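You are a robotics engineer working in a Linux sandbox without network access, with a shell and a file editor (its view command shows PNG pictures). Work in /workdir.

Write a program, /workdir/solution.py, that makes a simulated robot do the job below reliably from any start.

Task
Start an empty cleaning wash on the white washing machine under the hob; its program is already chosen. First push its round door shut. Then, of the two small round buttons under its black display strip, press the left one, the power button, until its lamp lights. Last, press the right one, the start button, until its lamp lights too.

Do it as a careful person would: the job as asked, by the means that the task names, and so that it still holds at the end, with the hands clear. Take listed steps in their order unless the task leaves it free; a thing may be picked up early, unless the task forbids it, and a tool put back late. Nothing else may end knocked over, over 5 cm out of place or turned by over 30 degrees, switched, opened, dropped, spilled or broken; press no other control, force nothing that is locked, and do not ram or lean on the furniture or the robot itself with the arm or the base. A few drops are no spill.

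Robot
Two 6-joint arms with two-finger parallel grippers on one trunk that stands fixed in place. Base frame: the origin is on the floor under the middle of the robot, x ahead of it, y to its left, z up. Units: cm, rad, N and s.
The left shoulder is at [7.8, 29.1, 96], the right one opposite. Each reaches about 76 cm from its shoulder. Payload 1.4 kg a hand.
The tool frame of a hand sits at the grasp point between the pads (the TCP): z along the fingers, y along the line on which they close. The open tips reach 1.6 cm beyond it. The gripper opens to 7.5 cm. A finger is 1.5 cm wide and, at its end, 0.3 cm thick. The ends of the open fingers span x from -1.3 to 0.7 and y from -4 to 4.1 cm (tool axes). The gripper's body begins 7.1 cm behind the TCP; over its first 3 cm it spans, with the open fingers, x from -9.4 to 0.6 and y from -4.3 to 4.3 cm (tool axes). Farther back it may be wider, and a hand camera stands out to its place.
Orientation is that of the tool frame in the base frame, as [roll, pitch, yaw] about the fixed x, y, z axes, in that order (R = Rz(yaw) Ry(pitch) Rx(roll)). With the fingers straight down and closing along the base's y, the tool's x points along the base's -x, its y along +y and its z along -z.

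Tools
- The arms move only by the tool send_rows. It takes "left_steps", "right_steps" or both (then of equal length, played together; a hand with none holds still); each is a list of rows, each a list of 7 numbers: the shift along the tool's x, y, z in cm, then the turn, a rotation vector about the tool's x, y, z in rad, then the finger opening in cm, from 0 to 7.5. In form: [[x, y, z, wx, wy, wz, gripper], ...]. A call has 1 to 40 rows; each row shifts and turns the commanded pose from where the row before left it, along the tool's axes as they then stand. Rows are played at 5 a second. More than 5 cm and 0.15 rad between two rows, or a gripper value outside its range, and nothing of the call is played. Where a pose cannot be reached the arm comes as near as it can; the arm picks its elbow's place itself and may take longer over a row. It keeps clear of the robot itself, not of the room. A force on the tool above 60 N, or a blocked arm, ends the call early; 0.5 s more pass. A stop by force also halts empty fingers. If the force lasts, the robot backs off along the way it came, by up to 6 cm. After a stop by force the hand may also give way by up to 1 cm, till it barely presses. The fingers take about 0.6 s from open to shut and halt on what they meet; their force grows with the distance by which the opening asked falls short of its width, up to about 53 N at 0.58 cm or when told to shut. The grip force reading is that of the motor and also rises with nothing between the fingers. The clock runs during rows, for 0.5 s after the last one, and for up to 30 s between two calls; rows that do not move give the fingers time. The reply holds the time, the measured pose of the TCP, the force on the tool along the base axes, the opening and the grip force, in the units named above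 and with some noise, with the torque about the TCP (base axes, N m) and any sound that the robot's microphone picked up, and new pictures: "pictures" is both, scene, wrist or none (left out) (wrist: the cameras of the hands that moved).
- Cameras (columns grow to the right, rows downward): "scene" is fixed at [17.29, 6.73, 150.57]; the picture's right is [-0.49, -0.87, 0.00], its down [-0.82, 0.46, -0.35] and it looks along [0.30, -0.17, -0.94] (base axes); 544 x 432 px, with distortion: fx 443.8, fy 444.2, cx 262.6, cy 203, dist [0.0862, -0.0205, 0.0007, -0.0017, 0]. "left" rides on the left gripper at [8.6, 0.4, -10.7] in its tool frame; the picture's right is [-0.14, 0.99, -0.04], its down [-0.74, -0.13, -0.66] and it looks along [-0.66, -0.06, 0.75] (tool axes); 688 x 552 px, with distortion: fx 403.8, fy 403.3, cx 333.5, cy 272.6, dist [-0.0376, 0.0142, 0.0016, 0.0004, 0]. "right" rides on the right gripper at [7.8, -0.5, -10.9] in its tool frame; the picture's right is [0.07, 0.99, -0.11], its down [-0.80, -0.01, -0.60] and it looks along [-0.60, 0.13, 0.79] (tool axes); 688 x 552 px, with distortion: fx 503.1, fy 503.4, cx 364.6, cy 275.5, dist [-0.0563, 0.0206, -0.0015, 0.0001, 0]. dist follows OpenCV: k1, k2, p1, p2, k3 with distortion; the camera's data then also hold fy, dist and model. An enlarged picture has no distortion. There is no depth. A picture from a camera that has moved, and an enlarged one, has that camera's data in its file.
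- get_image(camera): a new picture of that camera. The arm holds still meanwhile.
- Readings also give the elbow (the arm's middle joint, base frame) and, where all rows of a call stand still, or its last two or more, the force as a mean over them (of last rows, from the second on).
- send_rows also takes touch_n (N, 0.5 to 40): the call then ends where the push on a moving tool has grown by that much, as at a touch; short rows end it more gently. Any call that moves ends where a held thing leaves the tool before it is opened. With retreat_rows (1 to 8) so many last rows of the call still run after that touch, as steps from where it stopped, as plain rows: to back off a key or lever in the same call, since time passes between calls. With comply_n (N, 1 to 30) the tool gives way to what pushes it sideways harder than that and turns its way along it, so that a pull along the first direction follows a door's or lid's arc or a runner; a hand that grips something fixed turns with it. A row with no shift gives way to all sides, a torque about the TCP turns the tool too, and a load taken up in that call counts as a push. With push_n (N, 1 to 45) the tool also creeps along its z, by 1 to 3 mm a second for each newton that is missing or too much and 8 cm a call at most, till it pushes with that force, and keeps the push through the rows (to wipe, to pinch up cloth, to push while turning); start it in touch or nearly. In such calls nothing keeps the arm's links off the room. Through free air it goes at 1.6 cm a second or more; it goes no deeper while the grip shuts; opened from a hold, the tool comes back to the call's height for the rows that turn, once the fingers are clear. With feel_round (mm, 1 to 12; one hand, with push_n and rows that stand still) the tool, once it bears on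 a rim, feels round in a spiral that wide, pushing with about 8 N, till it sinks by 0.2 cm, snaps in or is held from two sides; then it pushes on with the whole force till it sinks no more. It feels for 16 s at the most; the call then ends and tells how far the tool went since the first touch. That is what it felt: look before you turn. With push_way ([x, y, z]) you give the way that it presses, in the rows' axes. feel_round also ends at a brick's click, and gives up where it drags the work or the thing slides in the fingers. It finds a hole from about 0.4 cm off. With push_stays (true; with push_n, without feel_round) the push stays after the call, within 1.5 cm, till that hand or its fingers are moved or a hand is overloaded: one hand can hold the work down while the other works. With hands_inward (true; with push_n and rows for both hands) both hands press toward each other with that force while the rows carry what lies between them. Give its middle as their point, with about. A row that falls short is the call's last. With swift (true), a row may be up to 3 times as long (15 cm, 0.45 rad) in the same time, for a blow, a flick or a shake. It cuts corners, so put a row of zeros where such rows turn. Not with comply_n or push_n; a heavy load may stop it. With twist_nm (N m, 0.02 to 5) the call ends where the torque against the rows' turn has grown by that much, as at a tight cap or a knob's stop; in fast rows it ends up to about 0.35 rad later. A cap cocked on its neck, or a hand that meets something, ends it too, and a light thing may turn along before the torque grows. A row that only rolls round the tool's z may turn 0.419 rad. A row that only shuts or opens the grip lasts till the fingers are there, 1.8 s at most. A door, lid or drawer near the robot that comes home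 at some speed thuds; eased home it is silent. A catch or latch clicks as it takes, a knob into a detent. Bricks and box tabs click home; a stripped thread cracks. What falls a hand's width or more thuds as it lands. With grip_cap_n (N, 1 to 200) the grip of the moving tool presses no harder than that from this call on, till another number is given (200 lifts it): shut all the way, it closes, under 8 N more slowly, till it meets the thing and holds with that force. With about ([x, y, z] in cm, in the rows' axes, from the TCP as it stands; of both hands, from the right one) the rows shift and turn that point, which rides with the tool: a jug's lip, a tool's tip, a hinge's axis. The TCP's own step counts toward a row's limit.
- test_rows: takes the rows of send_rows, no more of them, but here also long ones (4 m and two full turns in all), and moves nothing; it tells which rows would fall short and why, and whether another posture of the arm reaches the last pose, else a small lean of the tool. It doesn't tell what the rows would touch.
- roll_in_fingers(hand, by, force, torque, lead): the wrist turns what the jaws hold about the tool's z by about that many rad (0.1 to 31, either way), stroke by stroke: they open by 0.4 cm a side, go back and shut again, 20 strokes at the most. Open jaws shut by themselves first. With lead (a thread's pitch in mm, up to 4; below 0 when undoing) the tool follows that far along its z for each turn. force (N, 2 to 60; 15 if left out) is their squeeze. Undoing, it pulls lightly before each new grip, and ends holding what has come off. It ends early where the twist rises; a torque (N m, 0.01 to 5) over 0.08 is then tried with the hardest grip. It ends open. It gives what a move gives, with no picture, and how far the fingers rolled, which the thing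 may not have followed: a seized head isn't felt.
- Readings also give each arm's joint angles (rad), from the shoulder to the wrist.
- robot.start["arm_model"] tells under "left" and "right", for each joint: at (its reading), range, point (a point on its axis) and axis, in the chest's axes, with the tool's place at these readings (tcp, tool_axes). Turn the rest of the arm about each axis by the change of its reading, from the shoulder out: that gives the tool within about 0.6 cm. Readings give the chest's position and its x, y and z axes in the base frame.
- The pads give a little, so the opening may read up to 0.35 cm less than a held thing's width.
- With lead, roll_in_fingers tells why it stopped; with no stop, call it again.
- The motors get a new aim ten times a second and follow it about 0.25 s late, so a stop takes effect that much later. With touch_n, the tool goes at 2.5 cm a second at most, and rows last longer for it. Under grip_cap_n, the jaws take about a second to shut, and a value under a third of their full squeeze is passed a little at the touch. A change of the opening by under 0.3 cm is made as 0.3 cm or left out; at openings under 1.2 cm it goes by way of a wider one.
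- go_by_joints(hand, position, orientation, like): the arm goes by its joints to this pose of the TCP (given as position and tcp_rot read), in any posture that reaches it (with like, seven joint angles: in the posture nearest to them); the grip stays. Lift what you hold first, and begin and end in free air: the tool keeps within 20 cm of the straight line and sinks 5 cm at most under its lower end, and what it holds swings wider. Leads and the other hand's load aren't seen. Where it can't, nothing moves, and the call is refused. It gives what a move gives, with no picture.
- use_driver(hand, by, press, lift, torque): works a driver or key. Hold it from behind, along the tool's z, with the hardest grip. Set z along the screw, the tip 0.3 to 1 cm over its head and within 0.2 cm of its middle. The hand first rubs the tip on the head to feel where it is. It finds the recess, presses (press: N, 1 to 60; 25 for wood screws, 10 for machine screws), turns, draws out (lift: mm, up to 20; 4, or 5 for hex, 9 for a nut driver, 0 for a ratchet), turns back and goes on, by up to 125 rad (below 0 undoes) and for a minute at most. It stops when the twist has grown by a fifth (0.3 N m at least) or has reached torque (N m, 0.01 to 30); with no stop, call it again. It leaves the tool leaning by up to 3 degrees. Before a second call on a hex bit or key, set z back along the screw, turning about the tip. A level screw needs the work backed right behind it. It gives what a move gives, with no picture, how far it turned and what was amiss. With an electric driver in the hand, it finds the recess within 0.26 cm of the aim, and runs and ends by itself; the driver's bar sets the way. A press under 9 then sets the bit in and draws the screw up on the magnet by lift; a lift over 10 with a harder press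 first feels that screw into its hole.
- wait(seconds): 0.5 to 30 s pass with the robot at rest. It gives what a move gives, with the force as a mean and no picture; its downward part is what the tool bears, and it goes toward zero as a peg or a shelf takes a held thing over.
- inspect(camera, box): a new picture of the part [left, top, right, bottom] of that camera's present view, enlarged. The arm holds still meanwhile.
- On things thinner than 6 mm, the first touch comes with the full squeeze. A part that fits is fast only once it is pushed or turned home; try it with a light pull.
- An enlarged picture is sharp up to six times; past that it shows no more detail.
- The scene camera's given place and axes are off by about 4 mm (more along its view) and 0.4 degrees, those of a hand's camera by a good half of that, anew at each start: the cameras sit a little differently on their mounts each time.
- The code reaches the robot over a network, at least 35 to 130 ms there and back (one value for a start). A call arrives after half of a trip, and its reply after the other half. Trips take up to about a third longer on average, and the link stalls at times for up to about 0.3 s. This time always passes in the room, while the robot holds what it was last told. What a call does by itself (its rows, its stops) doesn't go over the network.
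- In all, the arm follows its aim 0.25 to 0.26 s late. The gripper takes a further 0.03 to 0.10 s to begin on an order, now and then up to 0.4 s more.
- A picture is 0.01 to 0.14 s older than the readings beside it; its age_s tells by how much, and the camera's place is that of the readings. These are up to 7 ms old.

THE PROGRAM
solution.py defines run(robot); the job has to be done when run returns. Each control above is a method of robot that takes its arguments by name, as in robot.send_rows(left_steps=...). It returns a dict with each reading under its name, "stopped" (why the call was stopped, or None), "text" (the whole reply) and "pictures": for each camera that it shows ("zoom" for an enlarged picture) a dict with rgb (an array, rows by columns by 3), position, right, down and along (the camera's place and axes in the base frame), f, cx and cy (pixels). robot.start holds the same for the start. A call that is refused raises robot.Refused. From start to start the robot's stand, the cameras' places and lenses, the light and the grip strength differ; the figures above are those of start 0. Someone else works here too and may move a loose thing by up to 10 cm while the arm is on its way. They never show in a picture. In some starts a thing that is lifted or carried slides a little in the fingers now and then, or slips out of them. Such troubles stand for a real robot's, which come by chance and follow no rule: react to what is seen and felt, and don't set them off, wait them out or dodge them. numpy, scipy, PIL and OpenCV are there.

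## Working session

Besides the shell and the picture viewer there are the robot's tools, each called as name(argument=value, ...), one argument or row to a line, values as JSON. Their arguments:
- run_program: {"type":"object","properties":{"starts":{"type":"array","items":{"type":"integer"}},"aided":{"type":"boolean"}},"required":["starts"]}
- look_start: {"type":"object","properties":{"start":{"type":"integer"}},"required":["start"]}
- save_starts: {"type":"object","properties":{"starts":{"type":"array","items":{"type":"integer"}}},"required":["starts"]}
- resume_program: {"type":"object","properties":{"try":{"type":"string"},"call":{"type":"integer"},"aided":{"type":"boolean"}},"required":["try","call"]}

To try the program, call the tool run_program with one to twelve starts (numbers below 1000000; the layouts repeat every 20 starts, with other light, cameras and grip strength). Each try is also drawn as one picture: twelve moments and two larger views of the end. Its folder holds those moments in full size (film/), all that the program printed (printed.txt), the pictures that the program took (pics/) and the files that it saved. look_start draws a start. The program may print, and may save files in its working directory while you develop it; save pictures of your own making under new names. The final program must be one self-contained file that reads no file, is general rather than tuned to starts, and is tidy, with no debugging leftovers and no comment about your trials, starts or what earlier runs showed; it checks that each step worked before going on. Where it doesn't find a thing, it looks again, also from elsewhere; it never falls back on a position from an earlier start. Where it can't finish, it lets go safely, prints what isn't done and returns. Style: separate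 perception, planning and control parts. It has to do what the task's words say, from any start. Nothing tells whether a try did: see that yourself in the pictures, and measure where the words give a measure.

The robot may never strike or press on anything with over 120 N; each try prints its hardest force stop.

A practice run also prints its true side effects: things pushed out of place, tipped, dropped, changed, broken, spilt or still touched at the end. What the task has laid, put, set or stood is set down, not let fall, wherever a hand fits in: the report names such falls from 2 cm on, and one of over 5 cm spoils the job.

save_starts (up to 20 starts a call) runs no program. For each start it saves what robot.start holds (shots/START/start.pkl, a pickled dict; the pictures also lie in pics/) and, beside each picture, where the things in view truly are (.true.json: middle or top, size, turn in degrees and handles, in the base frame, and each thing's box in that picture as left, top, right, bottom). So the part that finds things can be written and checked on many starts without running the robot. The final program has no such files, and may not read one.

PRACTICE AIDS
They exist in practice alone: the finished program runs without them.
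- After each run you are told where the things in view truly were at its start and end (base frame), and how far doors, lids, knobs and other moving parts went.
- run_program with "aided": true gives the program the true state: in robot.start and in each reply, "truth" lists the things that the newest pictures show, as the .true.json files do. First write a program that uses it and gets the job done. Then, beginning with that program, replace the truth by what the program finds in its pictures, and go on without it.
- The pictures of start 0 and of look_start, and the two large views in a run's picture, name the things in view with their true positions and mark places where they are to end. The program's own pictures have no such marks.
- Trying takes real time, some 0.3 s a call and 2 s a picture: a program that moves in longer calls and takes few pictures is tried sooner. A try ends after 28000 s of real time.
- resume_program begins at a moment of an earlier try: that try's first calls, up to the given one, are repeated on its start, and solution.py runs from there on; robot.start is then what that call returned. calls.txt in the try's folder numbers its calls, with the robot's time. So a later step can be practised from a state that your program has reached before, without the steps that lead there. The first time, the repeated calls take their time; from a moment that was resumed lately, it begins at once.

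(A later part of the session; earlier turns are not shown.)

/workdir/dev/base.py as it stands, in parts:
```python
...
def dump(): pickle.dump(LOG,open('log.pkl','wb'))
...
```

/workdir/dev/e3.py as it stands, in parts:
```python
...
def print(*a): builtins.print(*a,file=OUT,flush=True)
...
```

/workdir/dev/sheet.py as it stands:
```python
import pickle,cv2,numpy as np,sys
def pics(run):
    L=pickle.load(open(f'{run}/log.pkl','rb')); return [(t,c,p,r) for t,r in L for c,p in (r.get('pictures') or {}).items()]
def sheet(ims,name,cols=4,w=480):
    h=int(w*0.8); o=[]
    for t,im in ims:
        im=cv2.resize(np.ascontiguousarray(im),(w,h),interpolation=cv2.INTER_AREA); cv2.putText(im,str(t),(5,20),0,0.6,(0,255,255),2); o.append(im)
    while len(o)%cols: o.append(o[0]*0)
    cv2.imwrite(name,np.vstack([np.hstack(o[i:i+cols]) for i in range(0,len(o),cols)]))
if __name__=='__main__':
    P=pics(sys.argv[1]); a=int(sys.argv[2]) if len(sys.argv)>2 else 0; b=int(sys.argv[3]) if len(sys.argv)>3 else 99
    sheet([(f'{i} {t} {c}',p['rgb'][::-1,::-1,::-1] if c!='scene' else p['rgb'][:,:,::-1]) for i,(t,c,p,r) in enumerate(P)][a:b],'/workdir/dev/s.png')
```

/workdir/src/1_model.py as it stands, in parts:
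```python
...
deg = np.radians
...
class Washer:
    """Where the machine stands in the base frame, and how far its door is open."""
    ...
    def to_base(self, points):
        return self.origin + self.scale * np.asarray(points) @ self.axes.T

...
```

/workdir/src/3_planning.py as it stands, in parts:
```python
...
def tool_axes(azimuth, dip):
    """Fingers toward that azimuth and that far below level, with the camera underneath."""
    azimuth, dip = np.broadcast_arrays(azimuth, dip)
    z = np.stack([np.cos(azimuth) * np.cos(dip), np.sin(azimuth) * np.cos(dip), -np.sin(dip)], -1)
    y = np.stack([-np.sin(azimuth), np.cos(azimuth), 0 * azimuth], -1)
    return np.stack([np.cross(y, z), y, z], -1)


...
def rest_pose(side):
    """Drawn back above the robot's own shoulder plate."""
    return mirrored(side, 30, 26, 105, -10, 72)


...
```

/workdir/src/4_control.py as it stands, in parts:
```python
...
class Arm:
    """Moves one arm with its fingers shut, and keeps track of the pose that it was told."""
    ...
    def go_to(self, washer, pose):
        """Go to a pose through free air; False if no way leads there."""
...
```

```bash
cd /workdir && cat runs/009_start0/out.txt | cut -c1-200; cat runs/009_start2/out.txt | cut -c1-200
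```

```text
 right 1.8 [-16.67 -32.56  29.13] F [ 0.  2. -1.]   [30.0, -0.0, -0.0]
 left 4.1 [-50.15   7.28  28.68] F [ 1. -2. -2.]   [30.0, -0.0, -0.0]
 left 8.1 [-41.58   1.8   21.43] F [1. 2. 1.]   [30.0, -0.0, -0.0]
search right 12.3 [-26.49 -22.54  22.57] F [ 1. -2.  0.]   [30.0, -0.0, -0.0]
survey left 16.6 [-42.99   1.62  20.36] F [-2. -0. -2.]   [30.0, -0.0, -0.0]
survey right 20.6 [-16.74 -32.6   29.04] F [-1.  1. -2.]   [30.0, -0.0, -0.0]
survey left 24.5 [-50.11   7.42  28.96] F [ 0. -1. -3.]   [30.0, -0.0, -0.0]
PLAN left 0.5391213144499263 [ 0.37  1.86  0.    0.9  -1.1   1.18 -0.04] [ 0.39  1.84  0.    0.88 -1.1   1.18 -0.03] 11.625288953578831
swing left 32.8 [-23.29  18.18 -13.45] F [-2. -2.  5.]   [30.0, -0.0, -0.0]
swing left 37.6 [ -6.55  10.22 -13.01] F [-9. -2.  9.]   [5.3, -0.0, -0.0]
swing left 39.2 [-12.96  10.31 -14.68] F [ 3.  0. -3.]   [5.3, -0.0, -0.0]
swing left 45.8 [-49.94   7.07  29.34] F [0. 1. 1.]   [5.3, -0.0, -0.0]
swing right 49.9 [-26.38 -22.41  22.63] F [ 0. -2.  0.]   [5.3, -0.0, -0.0]
survey left 54.1 [-42.77   1.76  20.6 ] F [-0.  1.  2.]   [5.3, -0.0, -0.0]
survey right 58.1 [-16.91 -32.47  29.03] F [-0.  1. -2.]   [5.3, -0.0, -0.0]
survey left 62.1 [-49.98   7.15  28.98] F [-1. -2. -4.]   [5.3, -0.0, -0.0]
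PLAN right 2.85387619369204 [ 0.56  1.86  0.    0.94 -0.69  2.42  0.42] [ 0.29  1.83  0.    0.9  -0.77  2.72  0.38] 45.0922879080658
latch right 70.4 [-13.91   0.43 -21.52] F [ 0. -6.  7.]   [5.3, -0.0, -0.0]
latch right 72.6 [-10.1    0.25 -21.42] F [-1. -1.  3.]   [5.3, -0.0, -0.0]
latch right 74.6 [ -6.89  -0.59 -21.9 ] F [-1. -4.  5.]   [3.8, -0.0, -0.0]
latch right 75.6 [ -6.75  -0.51 -21.89] F [-2. -5.  4.]   [3.7, -0.0, -0.0]
latch right 76.6 [ -6.47  -0.44 -21.93] F [-2. -6.  7.]   [3.3, -0.0, -0.0]
latch right 77.6 [ -6.28  -0.41 -21.93] F [-3. -5.  5.]   [3.1, -0.0, -0.0]
latch right 78.5 [ -6.07  -0.44 -21.96] F [-1. -1.  2.]   [2.8, -0.0, -0.0]
latch right 79.5 [ -5.91  -0.49 -21.94] F [-2. -2.  2.]   [2.6, -0.0, -0.0]
bear right 81.0 [ -5.8   -0.55 -21.95] F [-3. -2.  3.]   [2.5, -0.0, -0.0]
bear right 82.6 [ -5.48  -0.7  -21.95] F [-8. -2.  4.]   [2.3, -0.0, -0.0]
bear right 84.5 [ -5.24  -0.78 -21.9 ] F [-8.  6. -4.]   [2.2, -0.0, -0.0]
bear right 86.2 [ -5.    -0.93 -21.9 ] F [-13.   3.  -1.]   [2.1, -0.0, -0.0]
bear right 87.8 [ -4.71  -1.03 -21.83] F [-15.  10.  -6.]   [1.9, -0.0, -0.0]
bear right 89.5 [ -4.41  -1.13 -21.81] F [-20.   5.  -1.]   [1.8, -0.0, -0.0]
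bear right 91.2 [ -4.14  -1.26 -21.79] F [-23.   7.  -1.]   [1.6, -0.0, -0.0]
bear right 92.9 [ -3.01  -1.42 -21.75] F [-22.  10.  -5.] click  [0.1, -0.0, -0.0]
bear right 99.0 [-13.96   0.14 -22.3 ] F [ 1. -2.  0.]   [-0.0, -0.0, -0.0]
latched right 106.5 [-16.71 -32.2   29.52] F [0. 2. 2.]   [-0.0, -0.0, -0.0]
latched right 110.6 [-26.53 -22.65  22.48] F [ 1. -1.  1.]   [-0.0, -0.0, -0.0]
survey left 114.8 [-42.78   1.77  20.39] F [1. 1. 2.]   [-0.0, -0.0, -0.0]
survey right 118.8 [-16.82 -32.6   29.26] F [0. 2. 2.]   [-0.0, -0.0, -0.0]
survey left 122.8 [-50.05   7.35  29.07] F [ 0. -2. -3.]   [-0.0, -0.0, -0.0]
PLAN left 0.6254792060376029 [ 0.6   1.47  0.    1.08 -0.89  1.48 -0.01] [ 0.62  1.46  0.    1.04 -0.9   1.48 -0.01] 20.0
power left 130.2 [-6.44  0.39  0.39] F [-5. -0.  5.]   [-0.0, -0.0, -0.0]
power_far left 132.3 [-3.35 -0.26  0.51] F [-4. -1.  4.]   [-0.0, -0.0, -0.0]
power_far left 133.7 [-1.84 -0.03 -0.04] F [-4.  0.  3.]   [-0.0, -0.0, -0.0]
power_near left 134.8 [-1.56 -0.04 -0.06] F [-4. -0.  4.]   [-0.0, -0.0, -0.0]
power_near left 135.8 [-1.31 -0.06  0.05] F [-5.  0.  3.]   [-0.0, -0.0, -0.0]
power_near left 136.7 [-0.93 -0.03  0.05] F [-6.  0.  3.]   [-0.0, -0.0, -0.0]
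power_near left 137.7 [-0.65  0.03  0.08] F [-5. -0.  5.]   [-0.0, -0.0, -0.0]
power_near left 138.7 [-0.4   0.03 -0.03] F [-6. -1.  4.]   [-0.0, -0.0, -0.0]
power_near left 139.7 [-0.13  0.01 -0.08] F [-5. -0.  4.]   [-0.0, -0.0, -0.0]
power_near left 140.7 [ 0.13  0.07 -0.02] F [-6.  0.  3.]   [-0.0, 0.04, -0.0]
power_near left 141.6 [ 0.33  0.07 -0.04] F [-15.  -1.   7.] click  [-0.0, 0.2, -0.0]
power_held left 144.3 [-6.58 -0.26 -1.1 ] F [ 5.  0. -5.]   [-0.0, -0.0, -0.0]
PLAN left 0.6258065444790515 [ 0.8   1.47  0.    1.07 -0.89  1.67  0.01] [ 0.78  1.46  0.    1.04 -0.9   1.67  0.01] 20.0
start left 148.6 [ -6.61 -10.3   -0.87] F [ 3.  0. -3.]   [-0.0, -0.0, -0.0]
start_far left 150.7 [ -3.11 -10.65   1.76] F [-4.  0.  3.]   [-0.0, -0.0, -0.0]
start_far left 152.3 [ -1.98 -10.6    0.17] F [-5.  1.  3.]   [-0.0, -0.0, -0.0]
start_near left 153.3 [ -1.63 -10.61  -0.01] F [-5. -0.  3.]   [-0.0, -0.0, -0.0]
start_near left 154.3 [ -1.43 -10.64  -0.06] F [-6. -1.  3.]   [-0.0, -0.0, -0.0]
start_near left 155.3 [ -1.08 -10.66  -0.09] F [-5. -0.  4.]   [-0.0, -0.0, -0.0]
start_near left 156.3 [ -0.72 -10.46   0.04] F [-6. -0.  4.]   [-0.0, -0.0, -0.0]
start_near left 157.3 [ -0.5  -10.47   0.05] F [-6.  0.  4.]   [-0.0, -0.0, -0.0]
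start_near left 158.2 [ -0.19 -10.51  -0.02] F [-5. -0.  3.]   [-0.0, -0.0, -0.0]
start_near left 159.2 [  0.12 -10.53  -0.09] F [-6. -0.  4.]   [-0.0, -0.0, -0.0]
start_near left 160.2 [  0.35 -10.53  -0.07] F [-8. -0.  4.] click  [0.0, -0.0, 0.2]
start_held left 162.9 [ -6.78 -10.26  -1.09] F [ 4.  1. -4.]   [0.0, -0.0, -0.0]
start_after left 169.2 [-50.24   7.48  29.34] F [ 1. -1. -2.]   [0.0, -0.0, -0.0]
 right 2.2 [-27.95 -28.71  29.46] F [-1.  1. -4.]   [30.0, -0.0, -0.0]
 left 3.8 [-27.96  23.24  29.02] F [-1. -2. -4.]   [30.0, -0.0, -0.0]
 left 7.7 [-24.98  13.38  21.68] F [3. 0. 2.]   [30.0, -0.0, -0.0]
search right 11.8 [-29.08 -14.86  22.9 ] F [ 1. -0.  1.]   [30.0, -0.0, -0.0]
survey left 16.0 [-26.1   14.29  20.64] F [-4.  3. -2.]   [30.0, -0.0, -0.0]
survey right 20.0 [-27.94 -28.68  29.43] F [ 1.  1. -1.]   [30.0, -0.0, -0.0]
survey left 23.9 [-27.99  23.16  29.23] F [-0. -1. -3.]   [30.0, -0.0, -0.0]
   test: right hand would fall short: row 13, 14, 15 (row 13: the arm would meet the robot's body; short by 3.1 cm and 0.175 rad; another posture of the arm reaches the last pose)
   test: right hand would fall short: row 13, 14, 15 (row 13: the arm would meet the robot's body; short by 4.3 cm and 0.262 rad; another posture of the arm reaches the last pose)
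   test: right hand would fall short: row 14, 15 (row 14: the arm would meet the robot's body; short by 8.3 cm and 0.087 rad; another posture of the arm reaches the last pose)
   test: right hand would fall short: row 14, 15 (row 14: the arm would meet the robot's body; short by 8.5 cm and 0.07 rad; another posture of the arm reaches the last pose)
   test: right hand would fall short: row 14, 15, 16 (row 14: the arm would meet the robot's body; short by 9.3 cm and 0.122 rad; another posture of the arm reaches the last pose)
   test: right hand would fall short: row 14, 15, 16 (row 14: the arm would meet the robot's body; short by 10.3 cm and 0.105 rad; another posture of the arm reaches the last pose)
   test: right hand would fall short: row 14, 15, 16 (row 14: the arm would meet the robot's body; short by 9.6 cm and 0.087 rad; another posture of the arm reaches the last pose)
   test: right hand would fall short: row 14, 15 (row 14: the arm would meet the robot's body; short by 9.3 cm and 0.122 rad; another posture of the arm reaches the last pose)
   test: right hand would fall short: row 14, 15, 16 (row 14: the arm would meet the robot's body; short by 9.2 cm and 0.105 rad; another posture of the arm reaches the last pose)
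   test: right hand would fall short: row 14, 15, 16 (row 14: the arm would meet the robot's body; short by 10.3 cm and 0.105 rad; another posture of the arm reaches the last pose)
   test: right hand would fall short: row 11, 12, 13, 14, 15, 16 (row 11: the arm would meet the robot's body; short by 2.6 cm and 0.192 rad; another posture of the arm reaches the last pose)
   test: right hand would fall short: row 13, 14, 15 (row 13: the arm would meet the robot's body; short by 3.7 cm and 0.087 rad; another posture of the arm reaches the last pose)
   test: right hand would fall short: row 13, 14, 15 (row 13: the arm would meet the robot's body; short by 2.8 cm and 0.175 rad; another posture of the arm reaches the last pose)
   test: right hand would fall short: row 11, 12, 13, 14, 15 (row 11: the arm would meet the robot's body; short by 0.9 cm and 0.052 rad; another posture of the arm reaches the last pose)
   test: right hand would fall short: row 14, 15 (row 14: the arm would meet the robot's body; short by 8.0 cm and 0.087 rad; another posture of the arm reaches the last pose)
   test: right hand would fall short: row 14, 15 (row 14: the arm would meet the robot's body; short by 7.7 cm and 0.105 rad; another posture of the arm reaches the last pose)
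   test: right hand would fall short: row 14, 15 (row 14: the arm would meet the robot's body; short by 7.9 cm and 0.105 rad; another posture of the arm reaches the last pose)
   test: right hand would fall short: row 14, 15 (row 14: the arm would meet the robot's body; short by 7.6 cm and 0.105 rad; another posture of the arm reaches the last pose)
   test: right hand would fall short: row 14, 15 (row 14: the arm would meet the robot's body; short by 8.1 cm and 0.105 rad; another posture of the arm reaches the last pose)
   test: right hand would fall short: row 13, 14, 15, 16 (row 13: the arm would meet the robot's body; short by 1.1 cm and 0.017 rad; another posture of the arm reaches the last pose)
```

```bash
cd /workdir && python3 dev/sheet.py runs/009_start0 15 23 && cp dev/s.png dev/s0.png && python3 dev/sheet.py runs/009_start18 15 23
```

```text
(no output)
```

View /workdir/dev/s0.png

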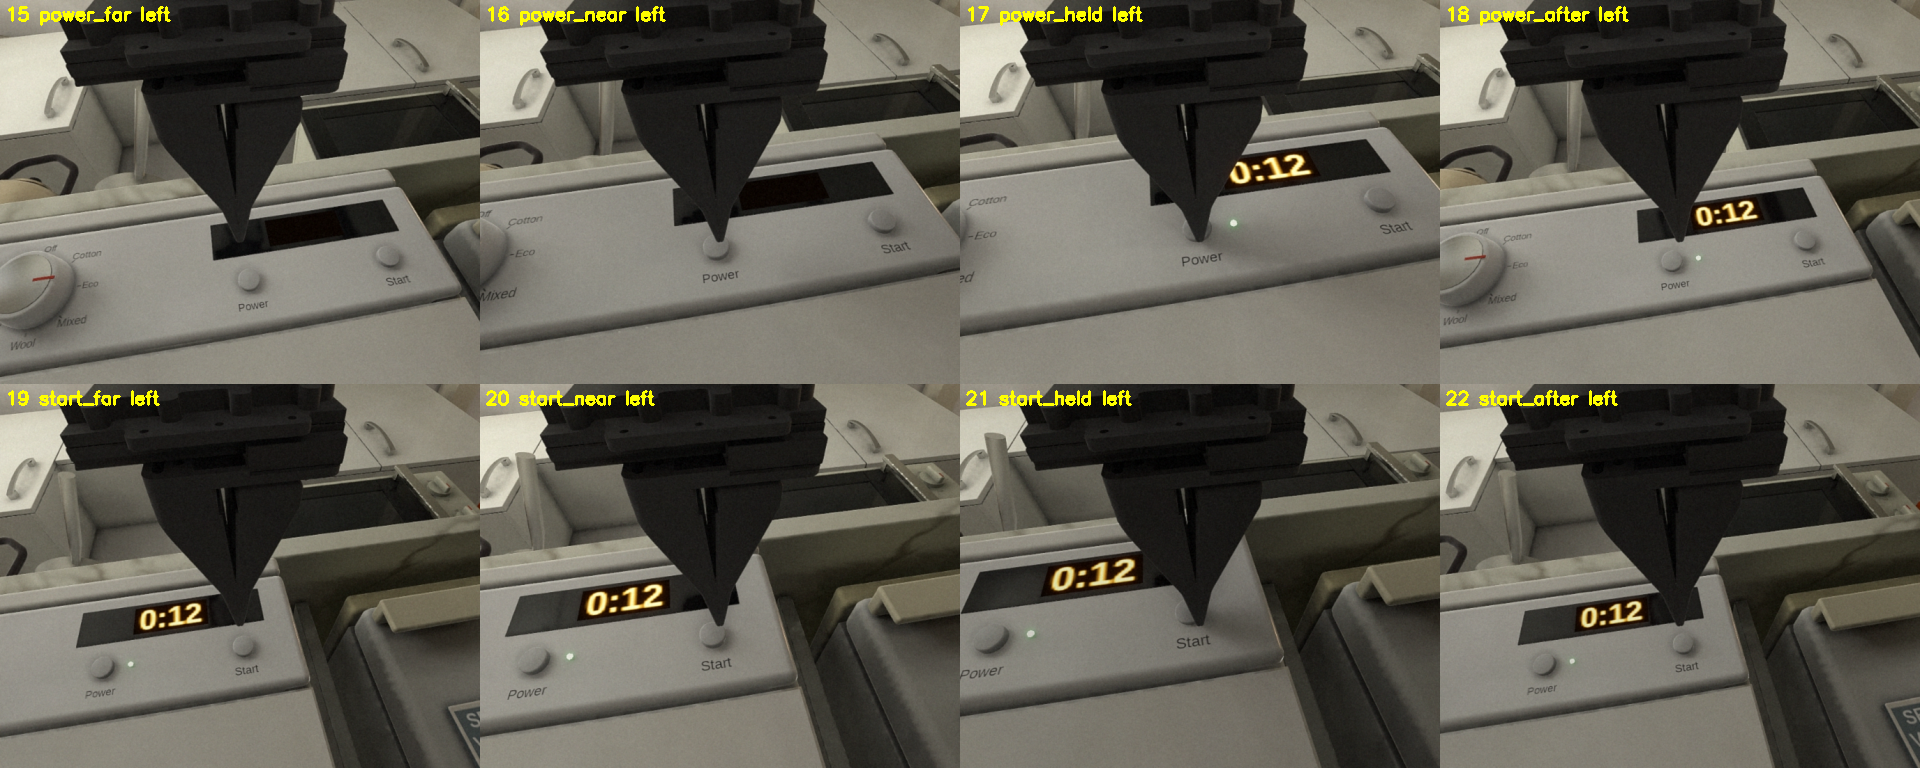

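View /workdir/dev/s.png

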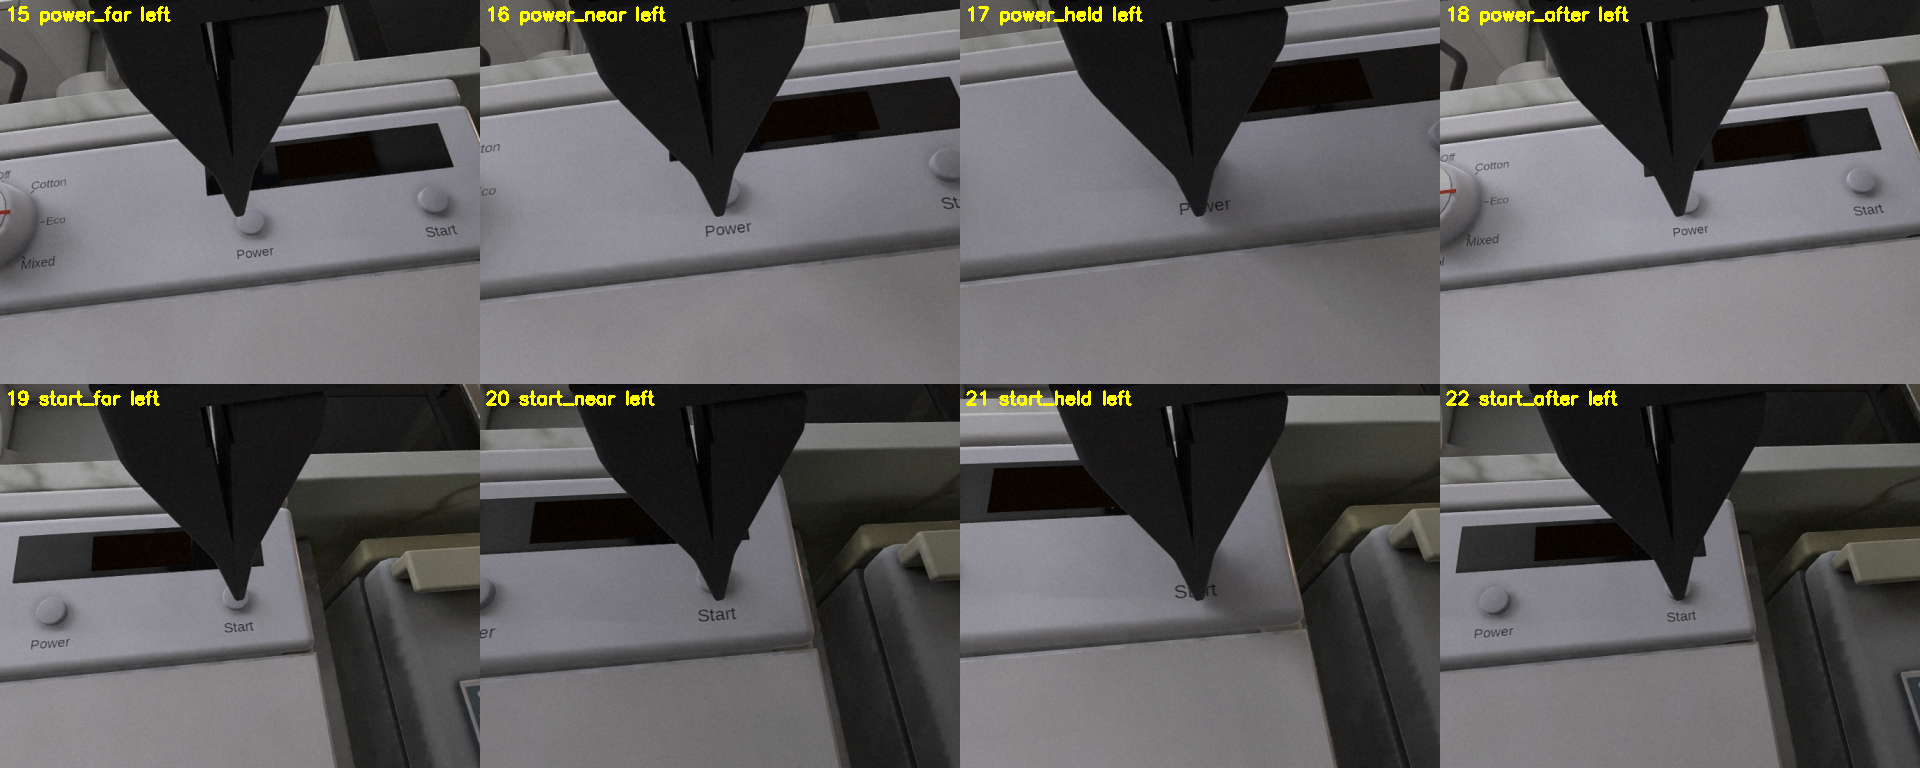

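```bash
cd /workdir && ls runs/009_start0/film runs/009_start0/pics | head -80; tail -12 runs/009_start0/calls.txt | cut -c1-250; python3 - <<'E'
import sys; sys.path.insert(0,'dev')
from sheet import *
P=pics('runs/009_start0')
sheet([(f'{i}',P[i][2]['rgb'][::-1,::-1,::-1]) for i in (19,21,22)],'dev/s.png',3,688)
L=pickle.load(open('runs/009_start0/log.pkl','rb'))
for t,r in L[-5:]:
    print(t, r['text'][:600]); 
    for x in r['truth']:
        if 'washing' in x['name']: print('   ',x)
E
```

```text
runs/009_start0/film:
00_0s.png
01_17s.png
02_33s.png
03_46s.png
04_62s.png
05_76s.png
06_86s.png
07_106s.png
08_123s.png
09_130s.png
10_157s.png
11_169s.png

runs/009_start0/pics:
000_left.json
000_left.png
000_right.json
000_right.png
000_scene.json
000_scene.png
006_left.json
006_left.png
009_right.json
009_right.png
013_left.json
013_left.png
019_scene.json
019_scene.png
031_right.json
031_right.png
035_left.json
035_left.png
041_scene.json
041_scene.png
045_right.json
045_right.png
075_right.json
075_right.png
081_right.json
081_right.png
085_left.json
085_left.png
091_scene.json
091_scene.png
095_left.json
095_left.png
098_left.json
098_left.png
108_left.json
108_left.png
110_left.json
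110_left.png
114_left.json
114_left.png
117_left.json
117_left.png
127_left.json
127_left.png
129_left.json
129_left.png
99 154.3 s send_rows
100 155.3 s send_rows
101 156.3 s send_rows
102 157.3 s send_rows
103 158.2 s send_rows
104 159.2 s send_rows
105 160.2 s send_rows
106 160.3 s get_image
107 162.9 s send_rows
108 163.1 s get_image
109 163.2 s test_rows
110 169.2 s send_rows
start_near time: 160.2
left_position: [56.02, -19.09, 74.95]
left_tcp_rot: [-3.135, 1.499, 2.452]
left_force: [-6.5, 5.3, 3.8]
left_ft_torque: [-0.02, -0.04, 0.03]
left_width: 0.0
left_gripper_force: 40.1
left_joint angles: [0.799, 1.477, 0.0, 1.1, -0.934, 1.674, 0.009]
left_elbow: [25.7, 9.67, 98.49]
right_position: [28.71, -26.21, 106.23]
right_tcp_rot: [-3.14, 0.314, -2.972]
right_force: [1.2, 0.8, 1.1]
right_ft_torque: [-0.02, 0.0, -0.03]
right_width: 0.0
right_gripper_force: 39.7
right_joint angles: [0.168, -0.225, 0.0, 1.684, 1.368, 1.573, -0.002]
right_elbow: [2.18, -30.6, 121.68]
left joints allo
    {'name': 'washing machine door', 'centre': [73.1, -0.4, 43.9], 'handles': [[54.1, -11.2, 43.8]], 'moves': 'turns', 'axis': [0.0, 0.0, -1.0], 'pivot': [87.7, 18.5, 43.8], 'now': 0.0, 'shut_open': [0.0, 130.0]}
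    {'name': 'washing machine power button', 'centre': [63.6, -11.7, 75.7], 'handles': [[63.5, -11.6, 75.7]], 'moves': 'slides', 'axis': [0.77, -0.64, 0.0], 'now': -0.0, 'shut_open': [0.0, 0.2]}
    {'name': 'washing machine start button', 'centre': [57.0, -19.9, 75.7], 'handles': [[56.9, -19.8, 75.7]], 'moves': 'slides', 'axis': [0.77, -0.64, 0.0], 'now': 0.2, 'shut_open': [0.0, 0.2]}
    {'name': 'washing machine program dial', 'centre': [73.0, 0.7, 77.3], 'handles': [[72.8, 0.8, 77.3]], 'moves': 'turns', 'axis': [0.77, -0.64, 0.0], 'pivot': [73.7, 0.0, 77.3], 'now': 90.0, 'shut_open': [0.0, 315.0]}
start_held taken
    {'name': 'washing machine door', 'centre': [73.1, -0.4, 43.9], 'handles': [[54.1, -11.2, 43.8]], 'moves': 'turns', 'axis': [0.0, 0.0, -1.0], 'pivot': [87.7, 18.5, 43.8], 'now': 0.0, 'shut_open': [0.0, 130.0]}
    {'name': 'washing machine power button', 'centre': [63.6, -11.7, 75.7], 'handles': [[63.5, -11.6, 75.7]], 'moves': 'slides', 'axis': [0.77, -0.64, 0.0], 'now': -0.0, 'shut_open': [0.0, 0.2]}
    {'name': 'washing machine start button', 'centre': [57.0, -19.9, 75.7], 'handles': [[56.9, -19.8, 75.7]], 'moves': 'slides', 'axis': [0.77, -0.64, 0.0], 'now': 0.2, 'shut_open': [0.0, 0.2]}
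    {'name': 'washing machine program dial', 'centre': [73.0, 0.7, 77.3], 'handles': [[72.8, 0.8, 77.3]], 'moves': 'turns', 'axis': [0.77, -0.64, 0.0], 'pivot': [73.7, 0.0, 77.3], 'now': 90.0, 'shut_open': [0.0, 315.0]}
start_held time: 162.9
left_position: [50.72, -14.27, 73.99]
left_tcp_rot: [3.116, 1.463, 2.414]
left_force: [3.2, -0.6, -3.4]
left_mean force: [3.53, -2.17, -4.02]
left_ft_torque: [0.06, -0.01, -0.04]
left_width: 0.0
left_gripper_force: 41.0
left_joint angles: [0.808, 1.3, 0.0, 1.58, -1.199, 1.677, 0.009]
left_elbow: [25.01, 10.18, 103.12]
right_position: [28.71, -26.21, 106.23]
right_tcp_rot: [-3.14, 0.314, -2.972]
right_force: [0.6, 1.8, 1.9]
right_mean force: [1.31, 1.42, 1.44]
right_ft_torque: [-0.02, -0.02, 0.0]
right_width: 0.0
right_gripper_force: 38.6
right_joint angles: [0.168, -0.225, 0.0, 1.6
    {'name': 'washing machine door', 'centre': [73.1, -0.4, 43.9], 'handles': [[54.1, -11.2, 43.8]], 'moves': 'turns', 'axis': [0.0, 0.0, -1.0], 'pivot': [87.7, 18.5, 43.8], 'now': 0.0, 'shut_open': [0.0, 130.0]}
    {'name': 'washing machine power button', 'centre': [63.6, -11.7, 75.7], 'handles': [[63.5, -11.6, 75.7]], 'moves': 'slides', 'axis': [0.77, -0.64, 0.0], 'now': -0.0, 'shut_open': [0.0, 0.2]}
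    {'name': 'washing machine start button', 'centre': [56.9, -19.8, 75.7], 'handles': [[56.7, -19.7, 75.7]], 'moves': 'slides', 'axis': [0.77, -0.64, 0.0], 'now': -0.0, 'shut_open': [0.0, 0.2]}
    {'name': 'washing machine program dial', 'centre': [73.0, 0.7, 77.3], 'handles': [[72.8, 0.8, 77.3]], 'moves': 'turns', 'axis': [0.77, -0.64, 0.0], 'pivot': [73.7, 0.0, 77.3], 'now': 90.0, 'shut_open': [0.0, 315.0]}
start_after taken
    {'name': 'washing machine door', 'centre': [73.1, -0.4, 43.9], 'handles': [[54.1, -11.2, 43.8]], 'moves': 'turns', 'axis': [0.0, 0.0, -1.0], 'pivot': [87.7, 18.5, 43.8], 'now': 0.0, 'shut_open': [0.0, 130.0]}
    {'name': 'washing machine power button', 'centre': [63.6, -11.7, 75.7], 'handles': [[63.5, -11.6, 75.7]], 'moves': 'slides', 'axis': [0.77, -0.64, 0.0], 'now': -0.0, 'shut_open': [0.0, 0.2]}
    {'name': 'washing machine start button', 'centre': [56.9, -19.8, 75.7], 'handles': [[56.7, -19.7, 75.7]], 'moves': 'slides', 'axis': [0.77, -0.64, 0.0], 'now': -0.0, 'shut_open': [0.0, 0.2]}
    {'name': 'washing machine program dial', 'centre': [73.0, 0.7, 77.3], 'handles': [[72.8, 0.8, 77.3]], 'moves': 'turns', 'axis': [0.77, -0.64, 0.0], 'pivot': [73.7, 0.0, 77.3], 'now': 90.0, 'shut_open': [0.0, 315.0]}
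start_after time: 169.2
left_position: [28.91, 26.39, 106.33]
left_tcp_rot: [3.136, 0.305, 2.967]
left_force: [0.8, -1.2, -1.1]
left_mean force: [0.06, -1.26, -1.86]
left_ft_torque: [0.04, -0.04, 0.02]
left_width: 0.0
left_gripper_force: 41.1
left_joint angles: [0.159, -0.209, 0.0, 1.667, 1.379, 1.571, -0.016]
left_elbow: [2.5, 30.6, 121.8]
right_position: [28.71, -26.21, 106.23]
right_tcp_rot: [-3.14, 0.314, -2.972]
right_force: [0.4, 1.2, 1.1]
right_mean force: [1.1, 1.54, 1.04]
right_ft_torque: [-0.04, 0.01, -0.02]
right_width: 0.0
right_gripper_force: 38.7
right_joint angles: [0.168, -0.225, 0.0, 1.68
    {'name': 'washing machine door', 'centre': [73.1, -0.4, 43.9], 'handles': [[54.1, -11.2, 43.8]], 'moves': 'turns', 'axis': [0.0, 0.0, -1.0], 'pivot': [87.7, 18.5, 43.8], 'now': 0.0, 'shut_open': [0.0, 130.0]}
    {'name': 'washing machine power button', 'centre': [63.6, -11.7, 75.7], 'handles': [[63.5, -11.6, 75.7]], 'moves': 'slides', 'axis': [0.77, -0.64, 0.0], 'now': -0.0, 'shut_open': [0.0, 0.2]}
    {'name': 'washing machine start button', 'centre': [56.9, -19.8, 75.7], 'handles': [[56.7, -19.7, 75.7]], 'moves': 'slides', 'axis': [0.77, -0.64, 0.0], 'now': -0.0, 'shut_open': [0.0, 0.2]}
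```

View /workdir/runs/009_start0/film.png

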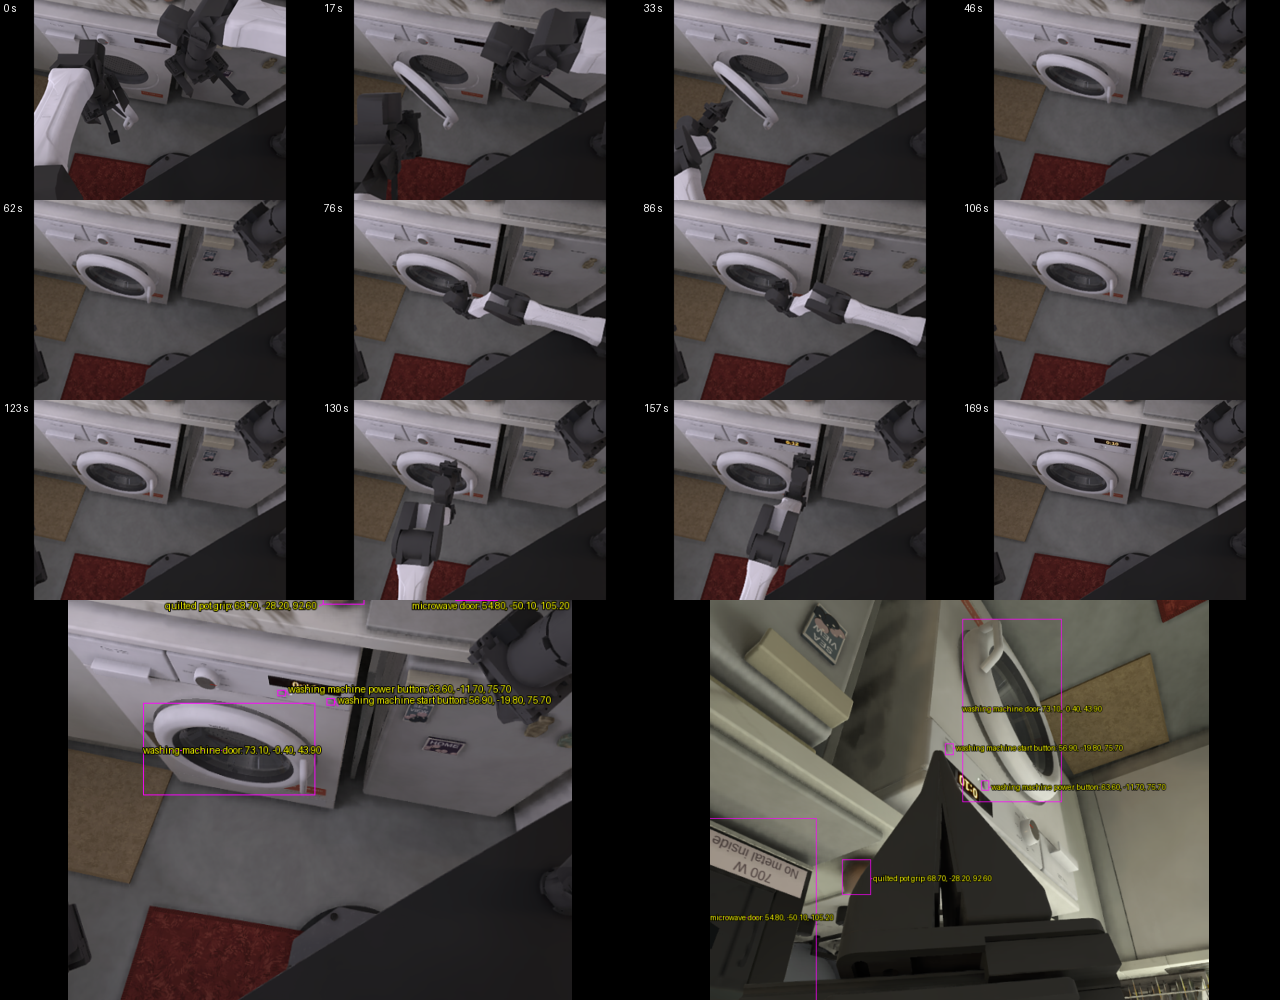

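```bash
cd /workdir && python3 - <<'E'
import sys; sys.path.insert(0,'dev')
from sheet import *
P=pics('runs/009_start0')
a=cv2.imread('runs/009_start0/film/11_169s.png'); print(a.shape)
b=cv2.imread('runs/009_start0/film/10_157s.png')
f=cv2.imread('runs/009_start0/film.png')
ims=[('end',a[50:130,200:300]),('film',f[730:810,910:1010])]+[(f'{i}',P[i][2]['rgb'][::-1,::-1,::-1][220:460,180:480]) for i in (19,20,21,22)]
sheet(ims,'dev/s.png',3,640)
E
```

```text
(400, 640, 3)
```

View /workdir/dev/s.png

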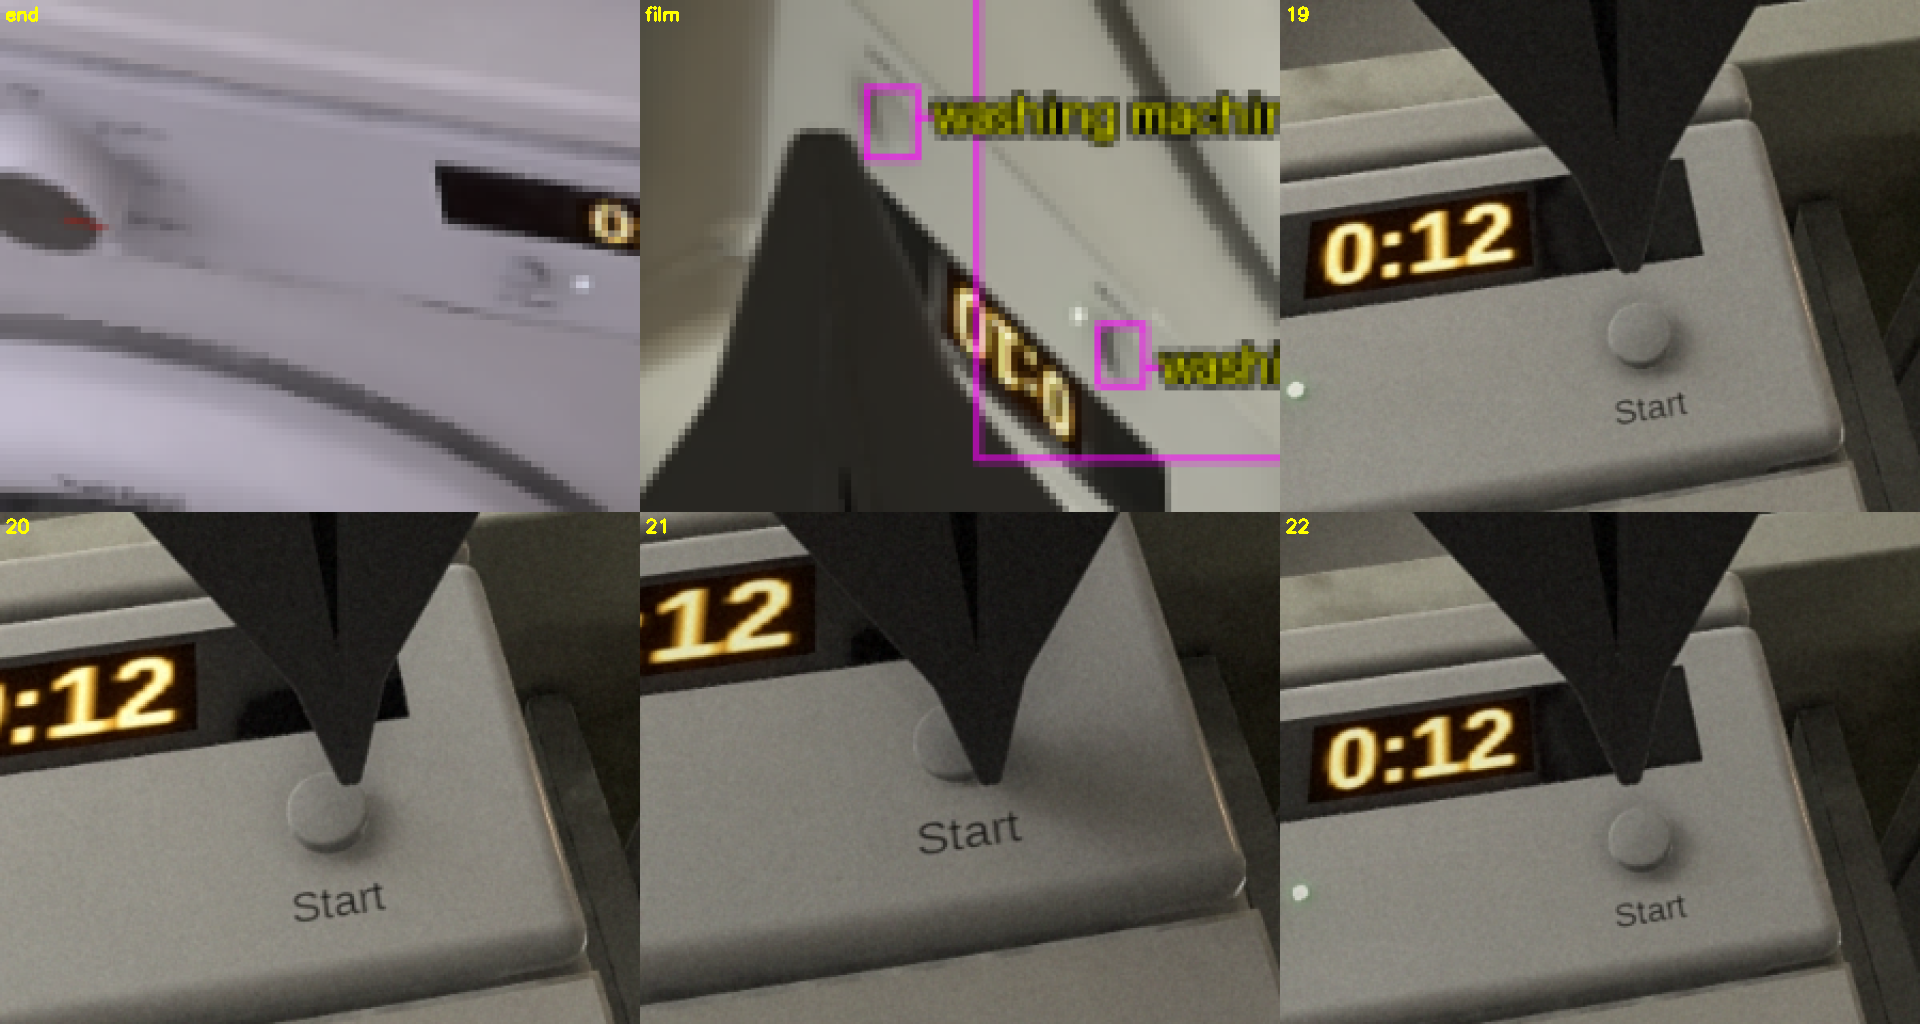

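```bash
cd /workdir && cat > dev/e5.py <<'E'

import pickle
def run(robot):
    LOG=[]
    st=pickle.loads(ST)
    class R:
        start=dict(robot.start); 
        def __getattr__(s,n): return getattr(robot,n)
    r=R()
    for k in st: r.start.setdefault(k,st[k])
    W=Washer(np.array([63.79,-11.86,75.7]),deg(-39.7))
    a=Arm(r,'left'); a.aim=rest_pose('left')
    LOG.append(('s',robot.inspect(camera='scene',box=[180,50,330,150])))
    a.go_to(W,(W.to_base([-12,-5,10]),tool_axes(W.yaw,deg(40))))
    for i in range(11):
        t=robot.wait(seconds=0.7 if i<4 else 8)['time']
        LOG.append((str(t),robot.get_image(camera='left')))
    pickle.dump(LOG,open('log.pkl','wb'))
E
python3 - <<'E'
import pickle
s=pickle.load(open('/workdir/shots/0/start.pkl','rb'))
d={k:s[k] for k in ('arm_model','chest position','chest axes')}
open('/workdir/solution.py','w').write(''.join(open('/workdir/'+f).read() for f in ('src/1_model.py','src/3_planning.py','src/4_control.py','dev/e5.py'))+'\nST=%r\n'%pickle.dumps(d))
E
```

```text
(no output)
```

resume_program(
  try="009_start0",
  call=110,
  aided=true,
)

```text
start 0: the program ran to its end; ended at 240 s after 25 calls; force stops 0; side effects: none; picture: runs/010_start0/film.png
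truly, at the start (base frame, cm): washing machine door middle [65.6, 9.4, 43.9], turned to 30.0 degrees (shut 0.0, open 130.0); washing machine power button middle [63.6, -11.7, 75.7], slid to -0.0 (shut 0.0, open 0.2); washing machine start button middle [56.9, -19.8, 75.7], slid to -0.0 (shut 0.0, open 0.2); washing machine program dial middle [73.0, 0.7, 77.3], turned to 90.0 degrees (shut 0.0, open 315.0); quilted pot grip middle [68.7, -28.2, 92.6]; microwave door middle [54.8, -50.1, 105.2], turned to 0.0 degrees (shut 0.0, open 95.0); seaside fridge magnet middle [49.6, -39.8, 65.6], turned -130.0 degrees
truly, at the end (base frame, cm): washing machine door middle [73.1, -0.4, 43.9], turned to 0.0 degrees (shut 0.0, open 130.0); washing machine power button middle [63.6, -11.7, 75.7], slid to -0.0 (shut 0.0, open 0.2); washing machine start button middle [56.9, -19.8, 75.7], slid to -0.0 (shut 0.0, open 0.2); washing machine program dial middle [73.0, 0.7, 77.3], turned to 90.0 degrees (shut 0.0, open 315.0); quilted pot grip middle [68.7, -28.2, 92.6]; gas hob front left knob middle [77.1, -23.1, 92.7], turned to 0.0 degrees (shut 0.0, open 160.0); microwave door middle [54.8, -50.1, 105.2], turned to 0.0 degrees (shut 0.0, open 95.0); seaside fridge magnet middle [49.6, -39.8, 65.6], turned -130.0 degrees; microwave power dial middle [39.8, -65.4, 110.3], turned to 180.0 degrees (shut 0.0, open 180.0); small saucepan middle [86.3, -10.3, 101.1], turned 160.0 degrees; gas hob back left knob middle [86.3, -30.8, 92.7], turned to 0.0 degrees (shut 0.0, open 160.0)
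truly, parts that move: washing machine door turns from 0 (shut) to 130 (open) degrees: 30 at the start, -0 to 30 on the way, 0 at the end; washing machine power button slides from 0 (shut) to 2 (open) mm: -0 at the start, -0 to 2 on the way, -0 at the end; washing machine start button slides from 0 (shut) to 2 (open) mm: -0 at the start, -0 to 2 on the way, -0 at the end; washing machine program dial turns from 0 (shut) to 315 (open) degrees: 90 at the start, 90 to 90 on the way, 90 at the end; microwave door turns from 0 (shut) to 95 (open) degrees: 0 at the start, 0 to 0 on the way, 0 at the end; washing machine soap drawer slides from 0 (shut) to 200 (open) mm: 0 at the start, 0 to 0 on the way, 0 at the end; washing machine drum turns from 0 (shut) to 120 (open) degrees: 0 at the start, 0 to 0 on the way, 0 at the end; gas hob front left knob turns from 0 (shut) to 160 (open) degrees: 0 at the start, 0 to 0 on the way, 0 at the end
```

```bash
cd /workdir && python3 dev/sheet.py runs/010_start0; python3 - <<'E'
import pickle
E
```

```text
(no output)
```

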